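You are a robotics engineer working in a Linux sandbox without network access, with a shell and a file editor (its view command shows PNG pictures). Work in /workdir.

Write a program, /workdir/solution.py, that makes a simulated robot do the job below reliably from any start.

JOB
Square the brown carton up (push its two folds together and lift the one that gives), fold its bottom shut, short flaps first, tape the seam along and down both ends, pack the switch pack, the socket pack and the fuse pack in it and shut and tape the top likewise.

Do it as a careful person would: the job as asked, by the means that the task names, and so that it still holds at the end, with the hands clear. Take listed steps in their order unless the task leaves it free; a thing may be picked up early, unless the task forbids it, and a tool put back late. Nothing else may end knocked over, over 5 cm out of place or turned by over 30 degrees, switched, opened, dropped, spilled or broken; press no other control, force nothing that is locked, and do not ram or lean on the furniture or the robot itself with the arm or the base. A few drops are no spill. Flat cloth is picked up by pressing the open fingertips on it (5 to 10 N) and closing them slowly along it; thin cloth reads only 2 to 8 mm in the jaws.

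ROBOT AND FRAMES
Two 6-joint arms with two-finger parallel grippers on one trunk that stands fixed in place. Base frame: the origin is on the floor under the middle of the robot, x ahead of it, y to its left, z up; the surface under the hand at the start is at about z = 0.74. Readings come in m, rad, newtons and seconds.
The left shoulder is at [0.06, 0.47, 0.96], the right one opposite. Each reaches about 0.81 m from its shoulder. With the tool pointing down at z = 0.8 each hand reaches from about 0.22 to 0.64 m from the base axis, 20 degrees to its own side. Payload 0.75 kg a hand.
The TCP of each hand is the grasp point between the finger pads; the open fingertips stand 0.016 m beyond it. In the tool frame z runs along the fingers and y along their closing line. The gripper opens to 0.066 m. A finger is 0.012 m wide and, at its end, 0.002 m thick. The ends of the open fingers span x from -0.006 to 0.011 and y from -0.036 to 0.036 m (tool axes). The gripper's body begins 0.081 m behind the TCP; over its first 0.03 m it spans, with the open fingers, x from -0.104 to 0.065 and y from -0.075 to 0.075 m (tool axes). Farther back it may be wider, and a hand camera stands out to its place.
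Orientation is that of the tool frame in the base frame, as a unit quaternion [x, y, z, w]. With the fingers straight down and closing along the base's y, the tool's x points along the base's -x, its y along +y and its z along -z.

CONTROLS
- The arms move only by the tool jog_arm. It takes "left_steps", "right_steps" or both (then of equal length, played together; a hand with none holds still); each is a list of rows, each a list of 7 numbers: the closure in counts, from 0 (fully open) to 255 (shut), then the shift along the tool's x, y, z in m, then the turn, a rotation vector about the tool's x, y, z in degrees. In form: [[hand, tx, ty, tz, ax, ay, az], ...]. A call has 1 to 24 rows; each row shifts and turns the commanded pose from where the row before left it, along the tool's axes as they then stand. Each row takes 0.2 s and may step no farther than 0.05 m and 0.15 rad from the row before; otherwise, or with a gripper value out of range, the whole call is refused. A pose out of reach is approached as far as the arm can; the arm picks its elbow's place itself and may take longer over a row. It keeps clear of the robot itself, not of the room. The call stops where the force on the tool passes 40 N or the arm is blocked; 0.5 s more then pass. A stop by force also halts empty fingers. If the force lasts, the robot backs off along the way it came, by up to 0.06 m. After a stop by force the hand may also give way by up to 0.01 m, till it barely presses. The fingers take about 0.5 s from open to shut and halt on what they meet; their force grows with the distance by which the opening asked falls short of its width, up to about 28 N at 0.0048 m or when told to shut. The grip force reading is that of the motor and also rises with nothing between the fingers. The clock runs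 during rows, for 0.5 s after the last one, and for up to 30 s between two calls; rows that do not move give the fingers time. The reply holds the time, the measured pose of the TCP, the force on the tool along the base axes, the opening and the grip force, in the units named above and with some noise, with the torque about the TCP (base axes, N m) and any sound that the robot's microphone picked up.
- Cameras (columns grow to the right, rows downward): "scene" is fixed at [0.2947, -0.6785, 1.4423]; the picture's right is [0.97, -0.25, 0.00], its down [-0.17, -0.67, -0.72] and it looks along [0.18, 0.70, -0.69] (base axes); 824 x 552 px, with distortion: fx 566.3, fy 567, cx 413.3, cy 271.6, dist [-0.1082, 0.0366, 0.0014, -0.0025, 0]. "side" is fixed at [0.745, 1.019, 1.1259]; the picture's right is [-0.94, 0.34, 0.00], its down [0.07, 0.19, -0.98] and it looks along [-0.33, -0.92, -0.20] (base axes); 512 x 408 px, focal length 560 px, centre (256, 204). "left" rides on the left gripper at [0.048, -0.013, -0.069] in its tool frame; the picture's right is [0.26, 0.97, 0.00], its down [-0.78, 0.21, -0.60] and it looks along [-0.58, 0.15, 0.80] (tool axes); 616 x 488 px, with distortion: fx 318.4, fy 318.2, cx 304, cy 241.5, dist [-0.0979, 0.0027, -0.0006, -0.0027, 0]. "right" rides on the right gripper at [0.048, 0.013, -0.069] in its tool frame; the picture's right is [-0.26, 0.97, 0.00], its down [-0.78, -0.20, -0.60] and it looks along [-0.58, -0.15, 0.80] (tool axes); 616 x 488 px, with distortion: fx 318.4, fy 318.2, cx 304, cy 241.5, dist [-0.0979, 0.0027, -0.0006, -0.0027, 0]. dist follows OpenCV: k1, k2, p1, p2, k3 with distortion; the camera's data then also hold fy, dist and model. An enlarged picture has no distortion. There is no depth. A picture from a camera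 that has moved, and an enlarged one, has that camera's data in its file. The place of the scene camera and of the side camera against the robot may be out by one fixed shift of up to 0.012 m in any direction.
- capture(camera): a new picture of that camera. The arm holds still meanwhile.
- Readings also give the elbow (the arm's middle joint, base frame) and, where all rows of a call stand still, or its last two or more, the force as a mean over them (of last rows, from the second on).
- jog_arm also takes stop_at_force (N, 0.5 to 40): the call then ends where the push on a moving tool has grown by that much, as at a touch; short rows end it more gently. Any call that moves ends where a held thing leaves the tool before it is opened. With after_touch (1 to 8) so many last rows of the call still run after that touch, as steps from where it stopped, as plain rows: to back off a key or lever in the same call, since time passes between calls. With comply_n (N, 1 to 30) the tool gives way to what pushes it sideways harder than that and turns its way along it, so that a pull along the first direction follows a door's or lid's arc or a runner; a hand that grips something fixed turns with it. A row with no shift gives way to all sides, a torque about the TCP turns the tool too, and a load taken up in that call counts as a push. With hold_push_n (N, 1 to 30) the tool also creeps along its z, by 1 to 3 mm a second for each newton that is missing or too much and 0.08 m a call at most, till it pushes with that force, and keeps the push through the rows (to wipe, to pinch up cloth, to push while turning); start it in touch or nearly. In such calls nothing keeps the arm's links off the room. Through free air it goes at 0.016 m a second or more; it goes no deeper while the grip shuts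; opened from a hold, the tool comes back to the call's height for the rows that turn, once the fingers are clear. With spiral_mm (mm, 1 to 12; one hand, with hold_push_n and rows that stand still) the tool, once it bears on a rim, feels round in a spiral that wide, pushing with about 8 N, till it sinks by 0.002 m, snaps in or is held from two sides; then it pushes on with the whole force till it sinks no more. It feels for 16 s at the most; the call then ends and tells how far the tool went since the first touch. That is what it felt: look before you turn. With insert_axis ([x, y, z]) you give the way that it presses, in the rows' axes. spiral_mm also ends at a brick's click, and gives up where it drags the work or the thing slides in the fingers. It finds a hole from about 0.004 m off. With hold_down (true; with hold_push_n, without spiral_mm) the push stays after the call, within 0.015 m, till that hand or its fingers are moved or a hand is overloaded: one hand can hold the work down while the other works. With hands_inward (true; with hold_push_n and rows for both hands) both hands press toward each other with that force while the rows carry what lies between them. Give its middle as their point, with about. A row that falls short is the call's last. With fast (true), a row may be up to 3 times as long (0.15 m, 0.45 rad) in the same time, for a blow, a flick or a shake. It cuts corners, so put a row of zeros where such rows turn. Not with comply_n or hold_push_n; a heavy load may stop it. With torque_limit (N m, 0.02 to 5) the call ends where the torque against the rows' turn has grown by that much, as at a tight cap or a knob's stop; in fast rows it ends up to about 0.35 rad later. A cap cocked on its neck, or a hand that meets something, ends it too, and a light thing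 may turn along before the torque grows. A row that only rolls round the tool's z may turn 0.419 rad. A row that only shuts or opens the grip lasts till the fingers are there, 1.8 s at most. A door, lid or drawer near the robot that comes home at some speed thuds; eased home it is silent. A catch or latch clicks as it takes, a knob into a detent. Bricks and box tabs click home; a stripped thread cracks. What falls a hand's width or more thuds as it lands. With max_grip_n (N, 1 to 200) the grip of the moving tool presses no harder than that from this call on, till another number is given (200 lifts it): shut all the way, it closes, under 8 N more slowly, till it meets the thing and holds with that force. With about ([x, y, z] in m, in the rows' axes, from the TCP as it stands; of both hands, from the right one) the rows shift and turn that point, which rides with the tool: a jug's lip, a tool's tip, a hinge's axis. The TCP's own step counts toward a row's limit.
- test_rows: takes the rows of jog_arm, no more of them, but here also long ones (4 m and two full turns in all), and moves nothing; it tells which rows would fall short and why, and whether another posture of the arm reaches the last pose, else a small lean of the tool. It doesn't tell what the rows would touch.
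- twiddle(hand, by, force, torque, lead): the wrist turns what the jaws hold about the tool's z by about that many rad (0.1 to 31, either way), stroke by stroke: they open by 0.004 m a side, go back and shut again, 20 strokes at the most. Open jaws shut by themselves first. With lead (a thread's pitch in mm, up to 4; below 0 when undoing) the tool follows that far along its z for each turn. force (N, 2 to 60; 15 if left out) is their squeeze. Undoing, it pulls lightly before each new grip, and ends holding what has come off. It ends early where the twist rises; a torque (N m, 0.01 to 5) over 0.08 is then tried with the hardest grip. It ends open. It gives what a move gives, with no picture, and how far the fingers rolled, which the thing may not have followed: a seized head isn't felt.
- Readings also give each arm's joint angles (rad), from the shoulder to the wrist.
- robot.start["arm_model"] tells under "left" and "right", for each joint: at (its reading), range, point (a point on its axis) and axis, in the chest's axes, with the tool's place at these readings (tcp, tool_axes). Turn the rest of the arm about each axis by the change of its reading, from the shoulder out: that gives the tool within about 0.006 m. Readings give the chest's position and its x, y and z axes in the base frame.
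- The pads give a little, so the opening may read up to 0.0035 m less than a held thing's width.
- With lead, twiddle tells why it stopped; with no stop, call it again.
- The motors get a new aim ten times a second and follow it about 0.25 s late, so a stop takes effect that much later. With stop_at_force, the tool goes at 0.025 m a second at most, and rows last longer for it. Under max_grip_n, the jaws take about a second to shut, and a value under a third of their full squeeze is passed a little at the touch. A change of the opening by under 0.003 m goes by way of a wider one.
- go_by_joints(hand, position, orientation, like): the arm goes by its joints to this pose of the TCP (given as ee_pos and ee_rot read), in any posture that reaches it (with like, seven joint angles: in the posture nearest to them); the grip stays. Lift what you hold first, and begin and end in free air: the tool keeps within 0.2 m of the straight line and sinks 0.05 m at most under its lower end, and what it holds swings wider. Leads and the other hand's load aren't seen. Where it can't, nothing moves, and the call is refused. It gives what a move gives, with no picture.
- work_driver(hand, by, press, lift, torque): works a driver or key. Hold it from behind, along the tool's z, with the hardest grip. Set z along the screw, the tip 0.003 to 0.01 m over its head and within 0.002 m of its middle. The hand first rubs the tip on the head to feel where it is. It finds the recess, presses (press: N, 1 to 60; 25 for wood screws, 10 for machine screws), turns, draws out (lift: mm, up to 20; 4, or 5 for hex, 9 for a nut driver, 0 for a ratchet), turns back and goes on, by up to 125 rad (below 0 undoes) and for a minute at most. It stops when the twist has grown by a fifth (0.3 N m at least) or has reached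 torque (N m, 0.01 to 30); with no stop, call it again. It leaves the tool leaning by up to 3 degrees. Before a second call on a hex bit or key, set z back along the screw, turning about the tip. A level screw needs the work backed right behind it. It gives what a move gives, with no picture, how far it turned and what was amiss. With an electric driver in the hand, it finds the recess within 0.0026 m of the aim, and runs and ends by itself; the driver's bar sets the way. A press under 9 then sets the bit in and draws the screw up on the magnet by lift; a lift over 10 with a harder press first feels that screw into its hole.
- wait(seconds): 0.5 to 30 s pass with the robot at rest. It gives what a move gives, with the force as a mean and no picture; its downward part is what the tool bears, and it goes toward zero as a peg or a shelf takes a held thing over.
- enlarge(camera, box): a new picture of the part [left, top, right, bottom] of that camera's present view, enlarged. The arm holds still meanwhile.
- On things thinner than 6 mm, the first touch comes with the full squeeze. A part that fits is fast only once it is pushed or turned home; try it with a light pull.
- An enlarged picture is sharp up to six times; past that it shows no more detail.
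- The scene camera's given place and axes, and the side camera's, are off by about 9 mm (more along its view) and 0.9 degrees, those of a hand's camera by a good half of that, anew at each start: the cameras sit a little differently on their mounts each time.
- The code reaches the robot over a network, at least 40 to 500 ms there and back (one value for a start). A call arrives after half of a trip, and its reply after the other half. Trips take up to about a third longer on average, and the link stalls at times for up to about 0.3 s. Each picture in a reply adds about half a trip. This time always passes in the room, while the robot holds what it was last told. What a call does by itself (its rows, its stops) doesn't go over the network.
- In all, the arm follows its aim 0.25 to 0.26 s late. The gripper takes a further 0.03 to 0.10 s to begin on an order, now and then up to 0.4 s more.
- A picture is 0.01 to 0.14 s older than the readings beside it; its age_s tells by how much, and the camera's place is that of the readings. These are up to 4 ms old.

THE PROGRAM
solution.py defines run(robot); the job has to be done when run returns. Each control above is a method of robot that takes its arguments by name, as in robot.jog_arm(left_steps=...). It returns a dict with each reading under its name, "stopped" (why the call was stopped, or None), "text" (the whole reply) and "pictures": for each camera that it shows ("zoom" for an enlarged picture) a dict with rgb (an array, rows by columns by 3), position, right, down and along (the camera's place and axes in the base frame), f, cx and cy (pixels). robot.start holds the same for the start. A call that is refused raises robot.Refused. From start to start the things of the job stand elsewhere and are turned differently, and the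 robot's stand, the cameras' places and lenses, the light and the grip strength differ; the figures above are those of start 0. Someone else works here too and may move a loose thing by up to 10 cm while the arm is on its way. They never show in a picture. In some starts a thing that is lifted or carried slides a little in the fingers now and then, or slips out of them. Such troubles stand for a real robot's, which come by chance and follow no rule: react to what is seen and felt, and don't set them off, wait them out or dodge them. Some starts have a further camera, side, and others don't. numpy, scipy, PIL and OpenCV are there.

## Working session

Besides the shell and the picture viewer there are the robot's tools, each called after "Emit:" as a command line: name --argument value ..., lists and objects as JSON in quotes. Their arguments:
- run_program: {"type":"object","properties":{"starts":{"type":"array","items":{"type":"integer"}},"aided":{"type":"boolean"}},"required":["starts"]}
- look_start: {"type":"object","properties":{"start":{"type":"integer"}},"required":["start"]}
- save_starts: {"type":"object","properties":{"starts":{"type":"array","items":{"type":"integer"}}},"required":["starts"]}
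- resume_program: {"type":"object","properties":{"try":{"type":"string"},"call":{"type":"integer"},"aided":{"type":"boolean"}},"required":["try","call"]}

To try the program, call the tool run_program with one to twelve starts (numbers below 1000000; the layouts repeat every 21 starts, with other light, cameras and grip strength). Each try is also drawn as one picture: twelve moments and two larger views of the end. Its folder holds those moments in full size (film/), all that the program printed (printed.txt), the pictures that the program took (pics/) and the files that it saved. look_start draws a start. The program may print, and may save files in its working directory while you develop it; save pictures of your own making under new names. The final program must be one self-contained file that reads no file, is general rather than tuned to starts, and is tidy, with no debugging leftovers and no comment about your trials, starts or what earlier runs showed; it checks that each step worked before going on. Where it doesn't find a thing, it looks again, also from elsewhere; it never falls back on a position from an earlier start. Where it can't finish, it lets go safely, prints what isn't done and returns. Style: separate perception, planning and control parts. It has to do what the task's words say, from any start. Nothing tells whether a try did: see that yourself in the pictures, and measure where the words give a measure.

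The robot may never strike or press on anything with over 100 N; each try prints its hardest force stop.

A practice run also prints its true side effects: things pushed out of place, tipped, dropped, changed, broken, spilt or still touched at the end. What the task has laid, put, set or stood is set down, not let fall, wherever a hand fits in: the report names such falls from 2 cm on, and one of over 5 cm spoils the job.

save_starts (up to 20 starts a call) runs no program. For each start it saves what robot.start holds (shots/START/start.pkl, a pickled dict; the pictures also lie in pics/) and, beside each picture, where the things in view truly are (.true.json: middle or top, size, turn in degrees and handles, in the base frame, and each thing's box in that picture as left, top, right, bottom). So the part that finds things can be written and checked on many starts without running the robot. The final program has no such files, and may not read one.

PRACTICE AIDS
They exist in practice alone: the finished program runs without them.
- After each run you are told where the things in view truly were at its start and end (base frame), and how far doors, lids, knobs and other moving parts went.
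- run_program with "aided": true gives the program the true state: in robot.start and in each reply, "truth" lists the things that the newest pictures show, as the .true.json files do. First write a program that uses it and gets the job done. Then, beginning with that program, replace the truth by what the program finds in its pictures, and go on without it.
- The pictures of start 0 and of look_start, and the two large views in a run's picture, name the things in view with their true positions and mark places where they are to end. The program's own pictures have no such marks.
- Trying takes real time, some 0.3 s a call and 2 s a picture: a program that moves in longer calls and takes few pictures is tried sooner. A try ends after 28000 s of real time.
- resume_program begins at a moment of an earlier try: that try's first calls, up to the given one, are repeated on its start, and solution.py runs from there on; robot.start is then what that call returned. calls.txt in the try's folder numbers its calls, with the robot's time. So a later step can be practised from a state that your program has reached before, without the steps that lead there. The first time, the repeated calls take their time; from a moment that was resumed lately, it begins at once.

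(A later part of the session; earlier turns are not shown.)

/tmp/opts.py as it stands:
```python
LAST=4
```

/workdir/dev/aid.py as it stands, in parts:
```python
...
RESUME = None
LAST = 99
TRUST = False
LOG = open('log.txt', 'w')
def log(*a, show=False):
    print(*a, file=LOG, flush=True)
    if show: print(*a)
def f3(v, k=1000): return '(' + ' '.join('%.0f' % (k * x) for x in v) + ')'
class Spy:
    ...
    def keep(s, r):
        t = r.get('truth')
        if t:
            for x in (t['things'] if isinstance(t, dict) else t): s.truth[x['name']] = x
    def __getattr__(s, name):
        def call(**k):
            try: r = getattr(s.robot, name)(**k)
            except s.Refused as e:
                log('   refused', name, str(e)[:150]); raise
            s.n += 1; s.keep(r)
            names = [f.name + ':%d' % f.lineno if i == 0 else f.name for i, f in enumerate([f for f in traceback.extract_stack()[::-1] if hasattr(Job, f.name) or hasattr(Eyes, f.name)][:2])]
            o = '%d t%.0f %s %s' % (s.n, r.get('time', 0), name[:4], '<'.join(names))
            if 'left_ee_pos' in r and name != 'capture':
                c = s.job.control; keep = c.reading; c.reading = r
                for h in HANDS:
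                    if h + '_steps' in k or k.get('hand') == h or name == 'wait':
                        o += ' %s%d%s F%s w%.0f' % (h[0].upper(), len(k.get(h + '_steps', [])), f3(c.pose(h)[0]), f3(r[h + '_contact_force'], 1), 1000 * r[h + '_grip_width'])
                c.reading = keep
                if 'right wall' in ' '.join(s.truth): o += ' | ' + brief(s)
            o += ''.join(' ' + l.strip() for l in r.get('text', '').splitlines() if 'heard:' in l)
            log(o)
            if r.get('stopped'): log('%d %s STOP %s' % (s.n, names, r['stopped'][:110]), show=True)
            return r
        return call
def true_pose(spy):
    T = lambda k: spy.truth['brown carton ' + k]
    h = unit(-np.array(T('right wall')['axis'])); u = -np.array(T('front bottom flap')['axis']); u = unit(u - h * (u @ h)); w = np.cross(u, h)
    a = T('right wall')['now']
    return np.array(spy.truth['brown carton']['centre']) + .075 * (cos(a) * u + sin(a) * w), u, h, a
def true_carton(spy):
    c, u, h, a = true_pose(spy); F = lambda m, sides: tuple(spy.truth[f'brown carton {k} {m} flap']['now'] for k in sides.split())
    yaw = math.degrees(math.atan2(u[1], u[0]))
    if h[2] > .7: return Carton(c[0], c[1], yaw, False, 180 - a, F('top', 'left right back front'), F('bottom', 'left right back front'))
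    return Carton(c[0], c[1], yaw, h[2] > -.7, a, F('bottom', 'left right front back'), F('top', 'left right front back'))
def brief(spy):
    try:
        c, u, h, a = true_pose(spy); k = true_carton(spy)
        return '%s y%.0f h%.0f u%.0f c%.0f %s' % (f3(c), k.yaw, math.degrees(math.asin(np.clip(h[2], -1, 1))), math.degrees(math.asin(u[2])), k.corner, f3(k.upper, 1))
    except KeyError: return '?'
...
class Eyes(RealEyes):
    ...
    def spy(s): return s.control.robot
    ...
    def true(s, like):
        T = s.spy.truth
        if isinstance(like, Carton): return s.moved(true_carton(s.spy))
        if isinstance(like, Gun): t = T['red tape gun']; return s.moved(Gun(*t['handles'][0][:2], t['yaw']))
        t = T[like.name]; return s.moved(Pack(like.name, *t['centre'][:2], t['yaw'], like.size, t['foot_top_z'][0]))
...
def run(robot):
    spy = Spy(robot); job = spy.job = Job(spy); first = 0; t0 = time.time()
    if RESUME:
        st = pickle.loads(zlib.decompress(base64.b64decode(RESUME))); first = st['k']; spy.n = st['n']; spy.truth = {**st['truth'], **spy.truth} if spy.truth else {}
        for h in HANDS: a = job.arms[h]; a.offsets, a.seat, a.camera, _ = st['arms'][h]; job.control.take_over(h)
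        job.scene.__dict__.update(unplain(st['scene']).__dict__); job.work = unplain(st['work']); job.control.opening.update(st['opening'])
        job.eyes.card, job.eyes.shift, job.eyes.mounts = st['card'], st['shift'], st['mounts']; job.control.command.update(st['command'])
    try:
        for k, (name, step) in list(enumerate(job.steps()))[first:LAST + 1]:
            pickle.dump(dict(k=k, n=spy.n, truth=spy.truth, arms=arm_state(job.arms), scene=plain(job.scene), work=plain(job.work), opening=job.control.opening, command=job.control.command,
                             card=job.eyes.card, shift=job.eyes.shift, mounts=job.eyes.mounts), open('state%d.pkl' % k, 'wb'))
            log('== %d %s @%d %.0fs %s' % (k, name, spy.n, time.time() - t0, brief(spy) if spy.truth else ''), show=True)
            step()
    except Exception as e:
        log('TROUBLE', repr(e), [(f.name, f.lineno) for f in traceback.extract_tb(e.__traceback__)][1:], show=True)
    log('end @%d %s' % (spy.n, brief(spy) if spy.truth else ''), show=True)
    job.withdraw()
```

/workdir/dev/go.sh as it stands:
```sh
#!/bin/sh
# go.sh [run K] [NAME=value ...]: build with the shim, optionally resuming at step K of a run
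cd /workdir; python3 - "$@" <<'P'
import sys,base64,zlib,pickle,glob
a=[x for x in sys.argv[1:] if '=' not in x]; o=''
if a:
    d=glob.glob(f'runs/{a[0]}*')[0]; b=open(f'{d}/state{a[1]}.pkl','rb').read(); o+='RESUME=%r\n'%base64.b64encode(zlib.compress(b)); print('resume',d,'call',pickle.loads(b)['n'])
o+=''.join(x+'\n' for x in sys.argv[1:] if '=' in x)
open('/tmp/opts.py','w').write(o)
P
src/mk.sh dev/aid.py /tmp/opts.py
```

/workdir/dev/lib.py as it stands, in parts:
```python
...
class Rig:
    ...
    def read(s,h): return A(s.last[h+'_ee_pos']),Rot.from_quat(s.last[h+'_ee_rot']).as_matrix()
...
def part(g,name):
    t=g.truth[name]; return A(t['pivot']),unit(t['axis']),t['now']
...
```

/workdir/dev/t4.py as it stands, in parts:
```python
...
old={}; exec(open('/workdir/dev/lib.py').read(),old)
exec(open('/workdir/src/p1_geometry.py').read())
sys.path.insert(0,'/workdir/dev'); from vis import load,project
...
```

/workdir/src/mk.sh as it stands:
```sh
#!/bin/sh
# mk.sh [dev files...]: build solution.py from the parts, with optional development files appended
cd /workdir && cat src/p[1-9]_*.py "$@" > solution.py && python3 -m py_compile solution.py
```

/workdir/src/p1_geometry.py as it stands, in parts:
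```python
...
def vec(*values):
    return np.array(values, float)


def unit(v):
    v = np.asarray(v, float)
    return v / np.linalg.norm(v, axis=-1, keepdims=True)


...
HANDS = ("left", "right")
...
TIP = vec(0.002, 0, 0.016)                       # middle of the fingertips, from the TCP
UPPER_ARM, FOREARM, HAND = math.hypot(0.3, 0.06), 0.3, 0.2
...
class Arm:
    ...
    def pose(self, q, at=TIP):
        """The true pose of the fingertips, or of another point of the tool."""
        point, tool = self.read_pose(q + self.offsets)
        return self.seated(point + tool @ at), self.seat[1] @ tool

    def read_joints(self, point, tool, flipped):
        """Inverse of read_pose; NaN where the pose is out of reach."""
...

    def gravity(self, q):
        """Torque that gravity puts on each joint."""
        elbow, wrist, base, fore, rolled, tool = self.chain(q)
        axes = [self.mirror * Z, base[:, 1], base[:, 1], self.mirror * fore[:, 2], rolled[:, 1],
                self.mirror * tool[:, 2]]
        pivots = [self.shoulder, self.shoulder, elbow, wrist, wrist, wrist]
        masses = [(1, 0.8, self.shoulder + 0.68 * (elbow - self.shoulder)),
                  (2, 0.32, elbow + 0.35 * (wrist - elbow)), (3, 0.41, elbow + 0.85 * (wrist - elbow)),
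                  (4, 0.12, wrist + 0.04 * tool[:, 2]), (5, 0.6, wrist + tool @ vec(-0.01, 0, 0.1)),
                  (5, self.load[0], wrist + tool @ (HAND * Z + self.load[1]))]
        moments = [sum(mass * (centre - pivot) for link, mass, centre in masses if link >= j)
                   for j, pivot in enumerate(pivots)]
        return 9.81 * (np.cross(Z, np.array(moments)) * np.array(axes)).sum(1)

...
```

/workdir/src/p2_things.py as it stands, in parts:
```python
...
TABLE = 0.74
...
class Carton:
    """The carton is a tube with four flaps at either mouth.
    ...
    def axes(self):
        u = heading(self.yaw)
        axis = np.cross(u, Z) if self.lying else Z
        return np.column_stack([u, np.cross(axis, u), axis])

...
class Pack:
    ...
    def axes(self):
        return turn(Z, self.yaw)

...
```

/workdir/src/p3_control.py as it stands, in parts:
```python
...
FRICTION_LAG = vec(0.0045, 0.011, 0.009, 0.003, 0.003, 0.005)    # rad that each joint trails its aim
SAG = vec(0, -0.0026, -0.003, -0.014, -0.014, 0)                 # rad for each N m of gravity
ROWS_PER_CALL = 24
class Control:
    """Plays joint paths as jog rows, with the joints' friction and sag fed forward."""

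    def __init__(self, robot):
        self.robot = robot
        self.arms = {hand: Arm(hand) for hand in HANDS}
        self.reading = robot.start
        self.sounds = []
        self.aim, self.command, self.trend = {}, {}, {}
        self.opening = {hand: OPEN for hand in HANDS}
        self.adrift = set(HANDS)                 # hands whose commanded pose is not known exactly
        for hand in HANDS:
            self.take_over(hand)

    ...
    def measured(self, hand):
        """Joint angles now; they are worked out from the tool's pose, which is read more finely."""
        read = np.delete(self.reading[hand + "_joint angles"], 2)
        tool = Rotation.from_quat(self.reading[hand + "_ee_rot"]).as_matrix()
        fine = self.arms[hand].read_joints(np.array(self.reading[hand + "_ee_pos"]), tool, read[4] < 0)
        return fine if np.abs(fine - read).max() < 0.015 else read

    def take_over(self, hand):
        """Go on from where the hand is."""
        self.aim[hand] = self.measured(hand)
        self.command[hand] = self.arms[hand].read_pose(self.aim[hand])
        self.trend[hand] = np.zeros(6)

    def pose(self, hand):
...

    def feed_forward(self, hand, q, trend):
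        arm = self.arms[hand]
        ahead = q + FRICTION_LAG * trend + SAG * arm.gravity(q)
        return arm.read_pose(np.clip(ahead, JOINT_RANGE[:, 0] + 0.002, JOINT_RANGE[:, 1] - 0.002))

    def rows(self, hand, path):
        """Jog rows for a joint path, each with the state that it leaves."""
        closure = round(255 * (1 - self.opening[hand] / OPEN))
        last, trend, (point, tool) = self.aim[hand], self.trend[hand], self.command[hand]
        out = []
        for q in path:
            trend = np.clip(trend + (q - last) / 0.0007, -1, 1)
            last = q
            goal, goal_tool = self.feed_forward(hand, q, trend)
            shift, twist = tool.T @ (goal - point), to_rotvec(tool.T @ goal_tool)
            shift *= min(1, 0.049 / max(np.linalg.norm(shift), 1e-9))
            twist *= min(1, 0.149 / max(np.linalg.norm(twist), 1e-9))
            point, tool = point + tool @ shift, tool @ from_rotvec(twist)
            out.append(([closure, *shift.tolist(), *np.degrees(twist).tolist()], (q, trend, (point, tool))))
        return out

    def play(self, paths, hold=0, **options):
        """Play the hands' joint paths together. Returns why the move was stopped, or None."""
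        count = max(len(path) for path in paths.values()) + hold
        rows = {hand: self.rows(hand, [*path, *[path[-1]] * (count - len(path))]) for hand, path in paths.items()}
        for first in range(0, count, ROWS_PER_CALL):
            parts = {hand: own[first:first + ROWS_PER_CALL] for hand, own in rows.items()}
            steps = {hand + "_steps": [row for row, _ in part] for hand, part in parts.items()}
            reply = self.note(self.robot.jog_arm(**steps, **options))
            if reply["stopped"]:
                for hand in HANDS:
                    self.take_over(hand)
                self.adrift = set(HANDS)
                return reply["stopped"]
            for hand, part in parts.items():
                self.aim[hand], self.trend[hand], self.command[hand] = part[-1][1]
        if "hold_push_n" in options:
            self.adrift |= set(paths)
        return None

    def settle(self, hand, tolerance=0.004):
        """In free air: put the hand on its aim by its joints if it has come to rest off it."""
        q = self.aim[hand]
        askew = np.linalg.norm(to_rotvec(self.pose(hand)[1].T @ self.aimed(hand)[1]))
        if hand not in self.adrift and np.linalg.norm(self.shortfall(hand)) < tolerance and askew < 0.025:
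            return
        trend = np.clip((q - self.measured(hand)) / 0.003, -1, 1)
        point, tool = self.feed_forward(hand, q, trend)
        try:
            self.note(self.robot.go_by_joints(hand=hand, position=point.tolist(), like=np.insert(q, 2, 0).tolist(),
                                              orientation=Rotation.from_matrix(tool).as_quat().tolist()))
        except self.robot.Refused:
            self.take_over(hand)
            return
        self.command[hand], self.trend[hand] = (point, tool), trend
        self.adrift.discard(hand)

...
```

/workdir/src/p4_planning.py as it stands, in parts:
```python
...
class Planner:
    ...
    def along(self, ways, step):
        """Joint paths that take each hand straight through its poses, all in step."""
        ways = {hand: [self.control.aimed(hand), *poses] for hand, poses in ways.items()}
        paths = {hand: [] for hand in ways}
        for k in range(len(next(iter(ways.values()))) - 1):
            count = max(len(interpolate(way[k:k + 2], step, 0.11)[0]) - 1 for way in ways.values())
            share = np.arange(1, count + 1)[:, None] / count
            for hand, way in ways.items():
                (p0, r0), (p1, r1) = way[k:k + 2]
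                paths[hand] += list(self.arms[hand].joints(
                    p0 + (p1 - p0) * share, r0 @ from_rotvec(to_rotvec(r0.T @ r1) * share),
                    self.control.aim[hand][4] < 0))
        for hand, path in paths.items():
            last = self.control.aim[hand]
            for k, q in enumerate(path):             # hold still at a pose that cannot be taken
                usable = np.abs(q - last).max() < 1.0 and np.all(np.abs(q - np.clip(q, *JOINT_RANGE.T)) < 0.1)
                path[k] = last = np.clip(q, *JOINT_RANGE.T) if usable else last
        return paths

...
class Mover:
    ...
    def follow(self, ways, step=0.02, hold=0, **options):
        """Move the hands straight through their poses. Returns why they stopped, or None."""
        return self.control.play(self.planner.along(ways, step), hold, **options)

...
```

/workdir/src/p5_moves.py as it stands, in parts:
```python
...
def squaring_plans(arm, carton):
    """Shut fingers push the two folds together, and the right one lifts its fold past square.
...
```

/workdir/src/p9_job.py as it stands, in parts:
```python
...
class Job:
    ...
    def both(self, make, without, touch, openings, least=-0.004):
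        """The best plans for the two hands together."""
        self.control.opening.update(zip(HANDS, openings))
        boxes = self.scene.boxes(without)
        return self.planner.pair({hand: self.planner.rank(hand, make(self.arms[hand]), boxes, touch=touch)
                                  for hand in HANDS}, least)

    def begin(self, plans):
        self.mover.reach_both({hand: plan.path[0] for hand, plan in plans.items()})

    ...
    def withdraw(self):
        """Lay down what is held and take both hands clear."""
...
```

```bash
cd /workdir; sed -n '42,190p' runs/060_start19/log.txt | grep -v 'look\|capt' | cut -c1-170
```

```text
40 see survey n16 q[] 33s shift [-0.001  0.003 -0.014] err (0 -0 0 0 -0 0 0 0 -1 -0) (0 -0 -0 0 -0)
== 1 square the carton up @41 185s (367 -164 745) y-87 h-0 u0 c2 (0 -0 0 0)
42 t137 jog_ begin_alone:1836<slide L24(590 216 1229) F(-4 0 -0) w66 | (367 -164 745) y-87 h-0 u0 c2 (0 -0 0 0)
43 t138 jog_ begin_alone:1836<slide L2(615 195 1189) F(-8 5 -4) w66 | (367 -164 745) y-87 h-0 u0 c2 (0 -0 0 0)
44 t142 jog_ begin_alone:1836<slide L13(458 154 847) F(-6 5 -0) w66 | (367 -164 745) y-87 h-0 u0 c2 (0 -0 0 0)
45 t143 go_b begin_alone:1836<slide L0(450 161 835) F(1 -1 2) w66 | (367 -164 745) y-87 h-0 u0 c2 (0 -0 0 0)
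46 t145 jog_ slide:1844<slide_pack L7(449 161 773) F(-2 2 11) w66 | (367 -164 745) y-87 h-0 u0 c2 (0 -0 0 0)
47 t146 jog_ slide:1845<slide_pack L3(464 170 773) F(-7 2 5) w66 | (367 -164 745) y-87 h-0 u0 c2 (0 -0 0 0)
48 t147 jog_ slide:1846<slide_pack L1(464 170 773) F(-6 1 6) w66 | (367 -164 745) y-87 h-0 u0 c2 (0 -0 0 0)
49 t149 jog_ shift:835<slide L5(471 175 846) F(1 -2 -4) w66 | (367 -164 745) y-87 h-0 u0 c2 (0 -0 0 0)
51 see lying n1 q[0.96] 3s err (-1 -2) -0.6 
52 t161 jog_ begin_alone:1836<slide R24(717 -334 1140) F(-10 -4 -1) w66 | (367 -164 745) y-87 h-0 u0 c2 (0 -0 0 0)
53 t165 jog_ begin_alone:1836<slide R15(633 -89 850) F(-8 -8 3) w66 | (367 -164 745) y-87 h-0 u0 c2 (0 -0 0 0)
54 t166 go_b begin_alone:1836<slide R0(628 -92 835) F(2 2 2) w66 | (367 -164 745) y-87 h-0 u0 c2 (0 -0 0 0)
55 t168 jog_ slide:1844<slide_pack R7(632 -90 780) F(-6 -7 8) w66 | (367 -164 745) y-87 h-0 u0 c2 (0 -0 0 0)
56 t173 jog_ slide:1845<slide_pack R18(539 58 770) F(-6 -10 5) w66 | (367 -164 745) y-87 h-0 u0 c2 (0 -0 0 0)
57 t174 jog_ slide:1846<slide_pack R1(539 58 770) F(-6 -10 4) w66 | (367 -164 745) y-87 h-0 u0 c2 (0 -0 0 0)
58 t176 jog_ shift:835<slide R5(541 63 852) F(-1 -0 -5) w66 | (367 -164 745) y-87 h-0 u0 c2 (0 -0 0 0)
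62 see lying n1 q[0.8] 2s err (-1 -0) 0.3 
63 t196 jog_ begin_alone:1836<slide R24(647 -43 919) F(1 1 2) w66 | (367 -164 745) y-87 h-0 u0 c2 (0 -0 0 0)
64 t199 jog_ begin_alone:1836<slide R6(627 -85 846) F(3 1 2) w66 | (367 -164 745) y-87 h-0 u0 c2 (0 -0 0 0)
65 t200 go_b begin_alone:1836<slide R0(627 -91 835) F(1 2 3) w66 | (367 -164 745) y-87 h-0 u0 c2 (0 -0 0 0)
66 t202 jog_ slide:1844<slide_pack R7(631 -88 781) F(-6 -5 9) w66 | (367 -164 745) y-87 h-0 u0 c2 (0 -0 0 0)
67 t206 jog_ slide:1845<slide_pack R18(539 58 770) F(-7 -10 5) w66 | (367 -164 745) y-87 h-0 u0 c2 (0 -0 0 0)
68 t208 jog_ slide:1846<slide_pack R1(539 60 770) F(-6 -10 5) w66 | (367 -164 745) y-87 h-0 u0 c2 (0 -0 0 0)
69 t209 jog_ shift:835<slide R5(541 63 852) F(1 -1 -5) w66 | (367 -164 745) y-87 h-0 u0 c2 (0 -0 0 0)
74 see lying n2 q[0.33, 0.78] 3s err (-1 -0) -0.3 
75 t231 jog_ begin_alone:1836<slide R24(664 -93 905) F(1 1 2) w66 | (367 -164 745) y-87 h-0 u0 c2 (0 -0 0 0)
76 t232 jog_ begin_alone:1836<slide R3(629 -85 850) F(1 1 3) w66 | (367 -164 745) y-87 h-0 u0 c2 (0 -0 0 0)
77 t233 go_b begin_alone:1836<slide R0(626 -91 835) F(-1 0 2) w66 | (367 -164 745) y-87 h-0 u0 c2 (0 -0 0 0)
78 t236 jog_ slide:1844<slide_pack R7(632 -89 780) F(-6 -7 9) w66 | (367 -164 745) y-87 h-0 u0 c2 (0 -0 0 0)
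79 t240 jog_ slide:1845<slide_pack R18(538 59 770) F(-6 -10 5) w66 | (367 -164 745) y-87 h-0 u0 c2 (0 -0 0 0)
80 t241 jog_ slide:1846<slide_pack R1(537 59 770) F(-6 -9 4) w66 | (367 -164 745) y-87 h-0 u0 c2 (0 -0 0 0)
81 t243 jog_ shift:835<slide R5(540 64 852) F(1 3 -5) w66 | (367 -164 745) y-87 h-0 u0 c2 (0 -0 0 0)
89 see lying n3 q[0.0, 0.48, 0.66] 5s err (-0 -1) -0.3 
90 t272 jog_ begin_alone:1836<slide R12(627 -82 851) F(-10 -7 3) w66 | (367 -164 745) y-87 h-0 u0 c2 (0 -0 0 0)
91 t273 go_b begin_alone:1836<slide R0(626 -91 835) F(1 1 3) w66 | (367 -164 745) y-87 h-0 u0 c2 (0 -0 0 0)
92 t275 jog_ slide:1844<slide_pack R7(631 -88 781) F(-6 -5 8) w66 | (367 -164 745) y-87 h-0 u0 c2 (0 -0 0 0)
93 t280 jog_ slide:1845<slide_pack R18(537 60 771) F(-7 -11 4) w66 | (367 -164 745) y-87 h-0 u0 c2 (0 -0 0 0)
94 t281 jog_ slide:1846<slide_pack R1(537 60 770) F(-6 -9 5) w66 | (367 -164 745) y-87 h-0 u0 c2 (0 -0 0 0)
95 t283 jog_ shift:835<slide R5(540 64 852) F(-1 0 -5) w66 | (367 -164 745) y-87 h-0 u0 c2 (0 -0 0 0)
100 see lying n2 q[0.27, 0.88] 4s err (-1 -0) 0.0 
101 t306 jog_ begin_alone:1836<slide R24(663 -90 906) F(2 1 2) w66 | (367 -164 745) y-87 h-0 u0 c2 (0 -0 0 0)
102 t307 jog_ begin_alone:1836<slide R3(627 -82 846) F(-2 -3 3) w66 | (367 -164 745) y-87 h-0 u0 c2 (0 -0 0 0)
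103 t308 go_b begin_alone:1836<slide R0(625 -88 835) F(1 2 4) w66 | (367 -164 745) y-87 h-0 u0 c2 (0 -0 0 0)
104 t310 jog_ slide:1844<slide_pack R7(630 -85 780) F(-6 -5 9) w66 | (367 -164 745) y-87 h-0 u0 c2 (0 -0 0 0)
105 t315 jog_ slide:1845<slide_pack R18(536 62 770) F(-7 -10 5) w66 | (367 -164 745) y-87 h-0 u0 c2 (0 -0 0 0)
106 t316 jog_ slide:1846<slide_pack R1(536 63 770) F(-6 -11 3) w66 | (367 -164 745) y-87 h-0 u0 c2 (0 -0 0 0)
107 t318 jog_ shift:835<slide R5(540 67 852) F(-0 -0 -6) w66 | (367 -164 745) y-87 h-0 u0 c2 (0 -0 0 0)
112 see lying n2 q[0.33, 0.93] 4s err (-1 -0) 0.0 
113 t343 jog_ begin_alone:1836<slide R24(665 -88 907) F(1 -0 1) w66 | (367 -164 745) y-87 h-0 u0 c2 (0 -0 0 0)
114 t344 jog_ begin_alone:1836<slide R3(629 -81 851) F(2 0 2) w66 | (367 -164 745) y-87 h-0 u0 c2 (0 -0 0 0)
115 t345 go_b begin_alone:1836<slide R0(625 -87 835) F(1 1 3) w66 | (367 -164 745) y-87 h-0 u0 c2 (0 -0 0 0)
116 t348 jog_ slide:1844<slide_pack R7(629 -84 781) F(-6 -5 9) w66 | (367 -164 745) y-87 h-0 u0 c2 (0 -0 0 0)
117 t352 jog_ slide:1845<slide_pack R18(536 62 771) F(-7 -11 5) w66 | (367 -164 745) y-87 h-0 u0 c2 (0 -0 0 0)
118 t353 jog_ slide:1846<slide_pack R1(536 63 770) F(-6 -10 5) w66 | (367 -164 745) y-87 h-0 u0 c2 (0 -0 0 0)
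119 t355 jog_ shift:835<slide R5(539 67 853) F(1 1 -5) w66 | (367 -164 745) y-87 h-0 u0 c2 (0 -0 0 0)
122 see lying n1 q[0.97] 1s err (-1 -1) -0.6 
123 t370 jog_ begin_alone:1835<slide L11(469 365 1186) F(5 -3 4) w66 | (367 -164 745) y-87 h-0 u0 c2 (0 -0 0 0)
124 t376 jog_ begin_alone:1836<slide R24(634 -38 927) F(-7 -6 3) w66 | (367 -164 745) y-87 h-0 u0 c2 (0 -0 0 0)
125 t378 jog_ begin_alone:1836<slide R8(627 -79 850) F(-9 -7 2) w66 | (367 -164 745) y-87 h-0 u0 c2 (0 -0 0 0)
126 t379 go_b begin_alone:1836<slide R0(625 -87 835) F(1 1 4) w66 | (367 -164 745) y-87 h-0 u0 c2 (0 -0 0 0)
127 t382 jog_ slide:1844<slide_pack R7(630 -84 781) F(-6 -6 8) w66 | (367 -164 745) y-87 h-0 u0 c2 (0 -0 0 0)
128 t386 jog_ slide:1845<slide_pack R18(536 62 769) F(-7 -12 5) w66 | (367 -164 745) y-87 h-0 u0 c2 (0 -0 0 0)
129 t387 jog_ slide:1846<slide_pack R1(536 63 770) F(-7 -12 4) w66 | (367 -164 745) y-87 h-0 u0 c2 (0 -0 0 0)
130 t389 jog_ shift:835<slide R5(539 67 852) F(1 2 -6) w66 | (367 -164 745) y-87 h-0 u0 c2 (0 -0 0 0)
132 see lying n1 q[0.95] 1s err (0 -1) -0.6 
133 t402 jog_ begin:1829<push_folds R24(482 -276 842) F(8 3 -5) w0 | (367 -164 745) y-87 h-0 u0 c2 (0 -0 0 0)
134 t403 jog_ begin:1829<push_folds R4(381 -361 810) F(8 1 -4) w0 | (367 -164 745) y-87 h-0 u0 c2 (0 -0 0 0)
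135 t404 go_b begin:1829<push_folds R0(375 -365 807) F(6 1 -4) w0 | (367 -164 745) y-87 h-0 u0 c2 (0 -0 0 0)
136 t408 jog_ begin:1829<push_folds L15(360 51 802) F(-4 3 3) w0 | (367 -164 745) y-87 h-0 u0 c2 (0 -0 0 0)
137 t409 go_b begin:1829<push_folds L0(355 43 802) F(-6 6 2) w0 | (367 -164 745) y-87 h-0 u0 c2 (0 -0 0 0)
138 t411 jog_ push_folds:1914<square L4(355 43 755) F(-4 5 4) w0 R4(374 -365 759) F(-4 1 5) w0 | (367 -164 745) y-87 h-0 u0 c2 (0 -0 0 0)
139 t413 jog_ push_folds:1916<square L6(356 41 740) F(-8 12 15) w0 R6(377 -366 739) F(-12 -4 26) w0 | (367 -164 745) y-87 h-0 u0 c2 (0 -0 0 0)
140 t414 jog_ push_folds:1918<square L3(354 43 740) F(3 -5 -5) w0 R3(375 -367 745) F(5 -0 -6) w0 | (367 -164 745) y-87 h-0 u0 c2 (0 -0 0 0)
141 t420 jog_ push_folds:1919<square L24(374 20 741) F(5 7 4) w0 R24(388 -343 804) F(-0 -20 -3) w0 | (383 -164 775) y-87 h-0 u9 c2 (0 -0 0 0)
142 t424 jog_ push_folds:1919<square L24(376 31 740) F(-3 3 3) w0 R24(401 -317 865) F(2 0 2) w0 | (390 -146 805) y-85 h-0 u19 c2 (0 -0 0 0)
142 ['push_folds:1919', 'square'] STOP stopped in row 18 (right hand): the arm was blocked; the commanded pose is now the measured one
143 t426 jog_ push_folds:1921<square L6(375 68 848) F(5 -6 -5) w0 | (389 -146 745) y-87 h-0 u-0 c2 (-0 0 1 -0)
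144 t428 jog_ shift:835<push_folds R2(403 -316 860) F(1 1 4) w0 | (389 -146 745) y-87 h-0 u-0 c2 (-0 0 1 -0)
145 t429 jog_ shift:835<push_folds R2(404 -316 851) F(2 0 3) w0 | (389 -146 745) y-87 h-0 u-0 c2 (-0 0 1 -0)
146 t430 jog_ shift:835<push_folds R2(403 -316 843) F(1 1 3) w0 | (389 -146 745) y-87 h-0 u-0 c2 (-0 0 1 -0)
147 t431 jog_ shift:835<push_folds R2(403 -316 835) F(1 1 3) w0 | (389 -146 745) y-87 h-0 u-0 c2 (-0 0 1 -0)
148 t432 jog_ shift:835<push_folds R2(404 -316 827) F(2 1 4) w0 | (389 -146 745) y-87 h-0 u-0 c2 (-0 0 1 -0)
149 t434 jog_ shift:835<push_folds R2(404 -316 819) F(2 1 4) w0 | (389 -146 745) y-87 h-0 u-0 c2 (-0 0 1 -0)
150 t443 wait push_folds:1925<square L0(374 69 849) F(2 -3 -4) w0 R0(403 -316 818) F(1 1 2) w0 | (389 -146 745) y-87 h-0 u-0 c2 (-0 0 1 -0)
151 t446 jog_ shift:835<push_folds R15(406 -376 950) F(-1 1 -5) w0 | (389 -146 745) y-87 h-0 u-0 c2 (-0 0 1 -0)
155 see carton n2 q[0.86] 1s err (-1 1) -0.2 c1 (0 -0 -1 0) 
156 t458 jog_ begin_alone:1836<slide L15(468 164 846) F(-9 7 1) w66 | (389 -146 745) y-87 h-0 u-0 c2 (-0 0 1 -0)
157 t459 go_b begin_alone:1836<slide L0(465 168 834) F(1 -1 3) w66 | (389 -146 745) y-87 h-0 u-0 c2 (-0 0 1 -0)
158 t461 jog_ slide:1844<slide_pack L7(465 168 773) F(-2 1 11) w66 | (389 -146 745) y-87 h-0 u-0 c2 (-0 0 1 -0)
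159 t464 jog_ slide:1845<slide_pack L7(498 111 773) F(-10 10 5) w66 | (389 -146 745) y-87 h-0 u-0 c2 (-0 0 1 -0)
160 t465 jog_ slide:1846<slide_pack L1(498 111 773) F(-11 9 4) w66 | (389 -146 745) y-87 h-0 u-0 c2 (-0 0 1 -0)
161 t466 jog_ shift:835<slide L5(500 106 847) F(3 -0 -5) w66 | (389 -146 745) y-87 h-0 u-0 c2 (-0 0 1 -0)
163 see lying n1 q[0.98] 2s err (1 0) -0.3 
164 t475 jog_ begin_alone:1835<slide L13(475 407 1195) F(4 -2 5) w66 | (389 -146 745) y-87 h-0 u-0 c2 (-0 0 1 -0)
165 t479 jog_ begin_alone:1836<slide R12(624 -82 845) F(-12 -9 2) w66 | (389 -146 745) y-87 h-0 u-0 c2 (-0 0 1 -0)
166 t480 go_b begin_alone:1836<slide R0(626 -85 837) F(-10 -9 2) w66 | (389 -146 745) y-87 h-0 u-0 c2 (-0 0 1 -0)
167 t482 jog_ slide:1844<slide_pack R7(628 -84 779) F(-12 -10 9) w66 | (389 -146 745) y-87 h-0 u-0 c2 (-0 0 1 -0)
168 t486 jog_ slide:1845<slide_pack R14(576 28 779) F(-11 -14 6) w66 | (389 -146 745) y-87 h-0 u-0 c2 (-0 0 1 -0)
169 t487 jog_ slide:1846<slide_pack R1(576 28 779) F(-11 -13 6) w66 | (389 -146 745) y-87 h-0 u-0 c2 (-0 0 1 -0)
170 t489 jog_ shift:835<slide R5(572 39 856) F(16 16 -2) w66 | (389 -146 745) y-87 h-0 u-0 c2 (-0 0 1 -0)
172 see lying n1 q[0.95] 1s err (-1 -1) -0.3 
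173 t498 jog_ begin:1829<push_folds L16(370 58 803) F(-6 5 2) w0 | (389 -146 745) y-87 h-0 u-0 c2 (-0 0 1 -0)
174 t499 go_b begin:1829<push_folds L0(376 62 803) F(-5 4 1) w0 | (389 -146 745) y-87 h-0 u-0 c2 (-0 0 1 -0)
175 t502 jog_ begin:1829<push_folds R12(399 -337 811) F(7 1 -3) w0 | (389 -146 745) y-87 h-0 u-0 c2 (-0 0 1 -0)
```

```bash
cd /workdir
ls -la --time-style=full-iso runs/060_start4 runs/060_start19 | cut -c30-120 | head -60; sed -n '190,275p' runs/060_start19/log.txt | grep 'push_folds:191[689]' | cut -c1-170; head -c 600 runs/060_start4/calls.txt; ls runs/060_start4/pics | wc -l
```

```text
4096 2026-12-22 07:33:41.724809975 +0000 .
4096 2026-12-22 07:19:04.328809975 +0000 ..
5451 1970-01-01 00:00:00.000000000 +0000 calls.txt
4096 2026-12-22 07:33:41.644809975 +0000 film
3416 1970-01-01 00:00:00.000000000 +0000 film.png
9075 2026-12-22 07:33:07.056809975 +0000 log.txt
4096 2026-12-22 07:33:01.129908567 +0000 pics
1045 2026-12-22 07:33:01.712809975 +0000 printed.txt
8039 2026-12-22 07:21:45.429890910 +0000 see040_survey.pkl
8613 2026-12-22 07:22:36.331038040 +0000 see051_lying.pkl
4067 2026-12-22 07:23:17.293435129 +0000 see062_lying.pkl
8181 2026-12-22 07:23:58.486356920 +0000 see074_lying.pkl
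9285 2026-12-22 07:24:44.596996822 +0000 see089_lying.pkl
5635 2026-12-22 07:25:19.352809975 +0000 see100_lying.pkl
6550 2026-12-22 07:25:59.815309057 +0000 see112_lying.pkl
4292 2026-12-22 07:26:31.762098022 +0000 see122_lying.pkl
1123 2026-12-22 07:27:02.748725171 +0000 see132_lying.pkl
6865 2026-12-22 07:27:56.545217510 +0000 see155_carton.pkl
2996 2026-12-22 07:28:17.541976511 +0000 see163_lying.pkl
7521 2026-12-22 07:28:42.798354907 +0000 see172_lying.pkl
3855 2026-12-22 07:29:31.123098069 +0000 see194_carton.pkl
2970 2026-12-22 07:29:50.576809975 +0000 see202_lying.pkl
1832 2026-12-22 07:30:37.030472638 +0000 see219_carton.pkl
7912 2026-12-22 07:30:57.966866953 +0000 see229_carton.pkl
7870 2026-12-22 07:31:47.332458103 +0000 see246_carton.pkl
4586 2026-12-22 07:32:09.396531633 +0000 see256_carton.pkl
4035 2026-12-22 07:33:01.712809975 +0000 see273_carton.pkl
9483 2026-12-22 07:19:03.878203692 +0000 solution.py
4649 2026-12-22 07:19:05.957767170 +0000 state0.pkl
7249 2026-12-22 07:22:10.513831502 +0000 state1.pkl



4096 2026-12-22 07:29:45.872809975 +0000 .
4096 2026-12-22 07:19:04.328809975 +0000 ..
3826 1970-01-01 00:00:00.000000000 +0000 calls.txt
4096 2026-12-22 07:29:45.688809975 +0000 film
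5266 1970-01-01 00:00:00.000000000 +0000 film.png
9721 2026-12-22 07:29:19.892809975 +0000 log.txt
4096 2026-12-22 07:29:05.894688909 +0000 pics
 732 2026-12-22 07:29:09.868809975 +0000 printed.txt
9737 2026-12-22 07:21:31.798038520 +0000 see040_survey.pkl
5483 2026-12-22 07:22:20.032509020 +0000 see050_lying.pkl
2362 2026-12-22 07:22:38.503025836 +0000 see058_lying.pkl
0360 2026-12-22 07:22:55.980177357 +0000 see065_lying.pkl
3336 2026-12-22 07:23:15.056812692 +0000 see073_lying.pkl
0097 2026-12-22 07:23:35.298052436 +0000 see081_lying.pkl
0586 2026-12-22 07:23:55.184188548 +0000 see089_lying.pkl
3381 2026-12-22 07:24:12.758396983 +0000 see096_lying.pkl
9872 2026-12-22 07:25:26.010813355 +0000 see116_carton.pkl
6242 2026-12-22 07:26:55.534713613 +0000 see142_carton.pkl
6624 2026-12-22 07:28:01.483181469 +0000 see168_carton.pkl
4216 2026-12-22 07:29:09.796170207 +0000 see194_carton.pkl
9483 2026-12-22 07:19:04.335829916 +0000 solution.py
4649 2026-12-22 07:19:05.946022745 +0000 state0.pkl
7322 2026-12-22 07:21:53.751267861 +0000 state1.pkl
7259 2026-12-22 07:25:26.012327445 +0000 state2.pkl
7494 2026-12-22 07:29:09.798167588 +0000 state3.pkl
178 t507 jog_ push_folds:1916<square L6(376 60 740) F(-9 11 16) w0 R6(399 -347 740) F(-9 -2 17) w0 | (389 -146 745) y-87 h-0 u-0 c2 (-0 0 1 -0)
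179 t509 jog_ push_folds:1918<square L3(375 62 740) F(4 -4 -5) w0 R3(397 -348 747) F(5 1 -6) w0 | (389 -146 745) y-87 h-0 u-0 c2 (-0 0 1 -0)
180 t514 jog_ push_folds:1919<square L24(394 40 740) F(5 5 3) w0 R24(410 -324 802) F(-1 -18 -3) w0 | (404 -144 775) y-87 h-0 u9 c2 (-0 0 1 -0)
181 t519 jog_ push_folds:1919<square L24(395 52 740) F(-3 4 2) w0 R24(424 -296 866) F(4 0 2) w0 | (411 -125 805) y-85 h-0 u19 c2 (-0 0 1 -0)
181 ['push_folds:1919', 'square'] STOP stopped in row 18 (right hand): the arm was blocked; the commanded pose is now the measured one
208 t580 jog_ push_folds:1916<square L6(398 84 740) F(-10 10 15) w0 R6(422 -322 740) F(-14 -4 22) w0 | (412 -123 745) y-87 h-0 u-0 c2 (-0 1 1 -0)
209 t582 jog_ push_folds:1918<square L3(397 86 740) F(6 -4 -5) w0 R3(419 -324 746) F(5 2 -6) w0 | (412 -123 745) y-87 h-0 u-0 c2 (-0 1 1 -0)
210 t588 jog_ push_folds:1919<square L24(419 68 740) F(8 5 1) w0 R24(430 -297 805) F(-0 -15 -4) w0 | (425 -118 774) y-88 h-0 u9 c2 (-0 1 1 -0)
211 t593 jog_ push_folds:1919<square L24(424 84 740) F(-1 3 2) w0 R24(450 -261 878) F(2 0 2) w0 | (438 -92 809) y-85 h-0 u21 c2 (-0 1 1 -0)
211 ['push_folds:1919', 'square'] STOP stopped in row 21 (right hand): the arm was blocked; the commanded pose is now the measured one
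235 t644 jog_ push_folds:1916<square L6(403 99 740) F(-9 8 15) w0 R6(433 -308 740) F(-13 -5 21) w0 | (419 -106 745) y-85 h-0 u0 c2 (-0 0 0 0)
236 t645 jog_ push_folds:1918<square L3(401 102 740) F(6 -4 -5) w0 R3(434 -309 744) F(7 1 -4) w0 | (419 -106 745) y-85 h-0 u0 c2 (-0 0 0 0)
237 t651 jog_ push_folds:1919<square L24(420 79 740) F(6 4 1) w0 R24(443 -285 800) F(-0 -15 -4) w0 | (431 -107 773) y-87 h-0 u9 c2 (-0 0 0 0)
238 t656 jog_ push_folds:1919<square L24(420 91 740) F(-2 2 2) w0 R24(460 -255 868) F(4 1 2) w0 | (440 -84 807) y-83 h-0 u20 c2 (-0 0 0 0)
238 ['push_folds:1919', 'square'] STOP stopped in row 20 (right hand): the arm was blocked; the commanded pose is now the measured one
1 2.6 s jog_arm
2 5.1 s jog_arm
3 5.2 s capture
4 10.1 s jog_arm
5 10.2 s capture
6 15.3 s jog_arm
7 15.4 s capture
8 17.4 s jog_arm
9 17.6 s capture
10 20.4 s jog_arm
11 20.5 s capture
12 24.2 s jog_arm
13 24.3 s capture
14 29.9 s jog_arm
15 35.3 s jog_arm
16 36.1 s jog_arm
17 36.2 s capture
18 41.7 s jog_arm
19 47.0 s jog_arm
20 47.0 s capture
21 52.5 s jog_arm
22 53.4 s jog_arm
23 56.6 s jog_arm
24 56.9 s capture
25 59.5 s jog_arm
26 59.6 s capture
27 63.1 s jog_arm
28 63.2 s capture
29 66.7 s jog_arm
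30 66.8 s capture
31 69.5 s jog_arm
32 69.6 s capture
33 72.3 s jog_arm
34 72.4 s capture
96
```

View /workdir/runs/060_start4/film.png

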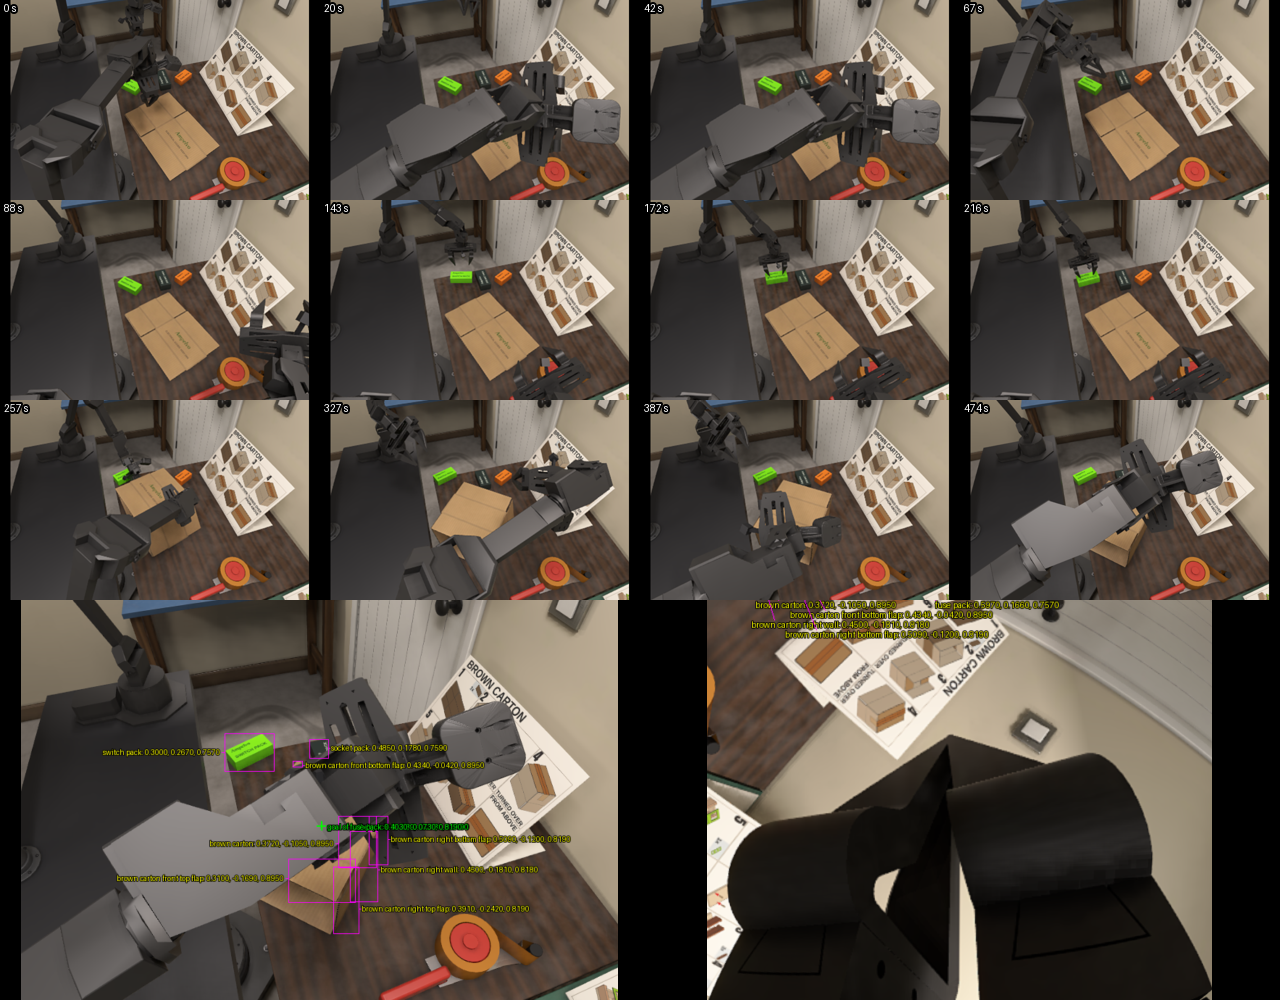

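```bash
cd /workdir; python3 - <<'E'
p='src/p1_geometry.py'; s=open(p).read()
s=s.replace('''    def gravity(self, q):
        """Torque that gravity puts on each joint."""''','''    def torques(self, q, push):
        """Torque that gravity, and a push of the fingertips on something, put on each joint."""''')
s=s.replace('''        return 9.81 * (np.cross(Z, np.array(moments)) * np.array(axes)).sum(1)''','''        levers = wrist + tool @ (HAND * Z + TIP) - np.array(pivots)
        return ((9.81 * np.cross(Z, np.array(moments)) - np.cross(levers, push)) * np.array(axes)).sum(1)''')
open(p,'w').write(s)
p='src/p3_control.py'; s=open(p).read()
s=s.replace("SAG = vec(0, -0.0026, -0.003, -0.014, -0.014, 0)                 # rad for each N m of gravity","SOFTNESS = vec(0.004, 0.0026, 0.003, 0.014, 0.014, 0.014)        # rad that each joint gives for each N m")
s=s.replace('"""Plays joint paths as jog rows, with the joints\' friction and sag fed forward."""','"""Plays joint paths as jog rows, with friction, gravity and the wanted push fed forward."""')
s=s.replace("self.aim, self.command, self.trend = {}, {}, {}","self.aim, self.command, self.trend, self.push = {}, {}, {}, {}")
s=s.replace("        self.trend[hand] = np.zeros(6)\n","        self.trend[hand], self.push[hand] = np.zeros(6), np.zeros(3)\n")
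s=s.replace('''    def feed_forward(self, hand, q, trend):
        arm = self.arms[hand]
        ahead = q + FRICTION_LAG * trend + SAG * arm.gravity(q)''','''    def feed_forward(self, hand, q, trend, push):
        arm = self.arms[hand]
        ahead = q + FRICTION_LAG * trend - SOFTNESS * arm.torques(q, push)''')
s=s.replace('''    def rows(self, hand, path):
        """Jog rows for a joint path, each with the state that it leaves."""''','''    def rows(self, hand, path, push):
        """Jog rows for a joint path, each with the state that it leaves. The push sets in over the first rows."""''')
s=s.replace('''        for q in path:
            trend = np.clip(trend + (q - last) / 0.0007, -1, 1)
            last = q
            goal, goal_tool = self.feed_forward(hand, q, trend)''','''        for k, q in enumerate(path):
            trend = np.clip(trend + (q - last) / 0.0007, -1, 1)
            last, force = q, self.push[hand] + (push - self.push[hand]) * min(1, (k + 1) / min(len(path), 4))
            goal, goal_tool = self.feed_forward(hand, q, trend, force)''')
s=s.replace("(q, trend, (point, tool))))","(q, trend, force, (point, tool))))")
s=s.replace('''    def play(self, paths, hold=0, **options):
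        """Play the hands' joint paths together. Returns why the move was stopped, or None."""''','''    def play(self, paths, hold=0, push=None, **options):
        """Play the hands' joint paths together, pushing with the given forces. Returns why they stopped, or None."""''')
s=s.replace('''        rows = {hand: self.rows(hand, [*path, *[path[-1]] * (count - len(path))]) for hand, path in paths.items()}''','''        rows = {hand: self.rows(hand, [*path, *[path[-1]] * (count - len(path))], (push or {}).get(hand, 0))
                for hand, path in paths.items()}''')
s=s.replace("self.aim[hand], self.trend[hand], self.command[hand] = part[-1][1]","self.aim[hand], self.trend[hand], self.push[hand], self.command[hand] = part[-1][1]")
s=s.replace("point, tool = self.feed_forward(hand, q, trend)\n        try:","point, tool = self.feed_forward(hand, q, trend, np.zeros(3))\n        try:")
open(p,'w').write(s)
p='dev/aid.py'; s=open(p).read()
s=s.replace("""            for x in (t['things'] if isinstance(t, dict) else t): s.truth[x['name']] = x""","""            for x in (t['things'] if isinstance(t, dict) else t): s.truth[x['name']] = {**x, 'n': s.n}""")
a=s.index("def true_pose(spy):"); b=s.index("def true_carton")
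s=s[:a]+'''def true_pose(spy):
    T = lambda k: spy.truth['brown carton ' + k]
    fresh = lambda names: max(names, key=lambda k: T(k).get('n', 0))
    wall = fresh(['right wall', 'left wall', 'back wall']); h = unit(-np.array(T(wall)['axis']))
    a = 180 - T(wall)['now'] if wall == 'back wall' else T(wall)['now']
    flap = fresh(['front bottom flap', 'front top flap', 'back bottom flap', 'back top flap'])
    u = np.array(T(flap)['axis']) * (-1 if flap in ('front bottom flap', 'back top flap') else 1); u = unit(u - h * (u @ h)); w = np.cross(u, h)
    k = Carton(0, 0, 0, corner=a); m = k.wall({'right wall': 1, 'left wall': 0, 'back wall': 3}[wall])[0]
    return np.array(T(wall)['centre']) - m[0] * u - m[1] * w, u, h, a
'''+s[b:]
s=s.replace("                        o += ' %s%d%s F%s","                        JOINTS.append((h, c.measured(h), c.command[h], r[h + '_contact_force'], r[h + '_ft_torque'], s.n))\n                        o += ' %s%d%s F%s")
s=s.replace("LOG = open(","JOINTS = []\nLOG = open(")
s=s.replace("            step()\n","            (EXPERIMENT(job, spy) if EXPERIMENT else step())\n").replace("LAST = 99\n","LAST = 99\nEXPERIMENT = None\n")
s=s.replace("    job.withdraw()","    pickle.dump(JOINTS, open('joints.pkl', 'wb'))\n    if not EXPERIMENT: job.withdraw()")
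open(p,'w').write(s)
E
sed -i 's#src/mk.sh dev/aid.py /tmp/opts.py#src/mk.sh dev/aid.py $X /tmp/opts.py#' dev/go.sh
cat > dev/x1.py <<'E'
def EXPERIMENT(job, spy):
    control, mover = job.control, job.mover; carton = job.scene.carton
    plans = job.both(lambda arm: squaring_plans(arm, carton), ("carton",), ("table",), (0, 0), -0.012)
    job.begin(plans)
    tools = {h: plans[h].stages[1][0][1] for h in HANDS}; J = []
    def rec():
        for h in HANDS: J.append((h, control.measured(h), job.arms[h].read_joints(*control.command[h], control.aim[h][4] < 0), control.force(h), np.array(control.reading[h + '_ft_torque'])))
    for gl, gr, P in [(0, 0, 20), (0, 4, 20), (0, 8, 20), (0, 12, 20), (0, 16, 20), (0, 20, 20), (4, 4, 20), (4, 8, 20), (4, 12, 20), (4, 16, 20), (8, 8, 20), (8, 12, 20), (0, 8, 12), (0, 12, 12), (4, 12, 12), (0, 12, 28), (0, 8, 28), (0, 16, 28)]:
        k = job.eyes.true(carton); u = k.axes[:, 0]; g = {'left': gl / 1000, 'right': gr / 1000}; d = {'left': u, 'right': -u}
        control.opening.update(g)
        def at(gap, up, lift=0):
            return {h: [(vec(k.x, k.y, TABLE) - d[h] * (.185 + gap + (g[h] / 2 + .003) * .866) + Z * (up + (g[h] / 2 + .003) * .5 + lift * (h == 'right')), tools[h])] for h in HANDS}
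        mover.follow(at(.012, .008), .01, hold=3)
        mover.follow(at(.008, 0), .004, hold=2, push={h: -6 * Z for h in HANDS}); rec(); z0 = [control.pose(h)[0][2] - at(0, 0)[h][0][0][2] for h in HANDS]
        mover.follow(at(0, 0), .002, push={h: -5 * Z + 4 * d[h] for h in HANDS}); rec()
        mover.follow(at(0, 0), hold=3, push={h: -5 * Z + P * d[h] for h in HANDS}); rec(); z1 = [control.pose(h)[0][2] - at(0, 0)[h][0][0][2] for h in HANDS]
        a0 = brief(spy)
        mover.follow(at(0, 0, .013), .003, hold=1, push={'left': -5 * Z + P * u, 'right': -P * u}); rec(); z2 = [control.pose(h)[0][2] - at(0, 0)[h][0][0][2] for h in HANDS]
        _, uu, _, a = true_pose(spy)
        log(gl, gr, P, 'z', f3(z0, 1e4), f3(z1, 1e4), f3(z2, 1e4), 'F', f3(control.force('left'), 1), f3(control.force('right'), 1), 'd', f3([(control.pose(h)[0] - at(0, 0)[h][0][0]) @ d[h] for h in HANDS]), 'angle %.1f tilt %.1f' % (a, math.degrees(math.asin(uu[2]))), show=True)
        mover.follow(at(0, 0, .002), .004, push={'left': 5 * u, 'right': -5 * u})
        mover.follow(at(.012, .004), .005)
        log('   rest %.1f' % true_pose(spy)[3], show=True)
    pickle.dump(J, open('j.pkl', 'wb'))
E
X=dev/x1.py dev/go.sh 060_start19 1 LAST=1
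```

```text
resume runs/060_start19 call 41
```

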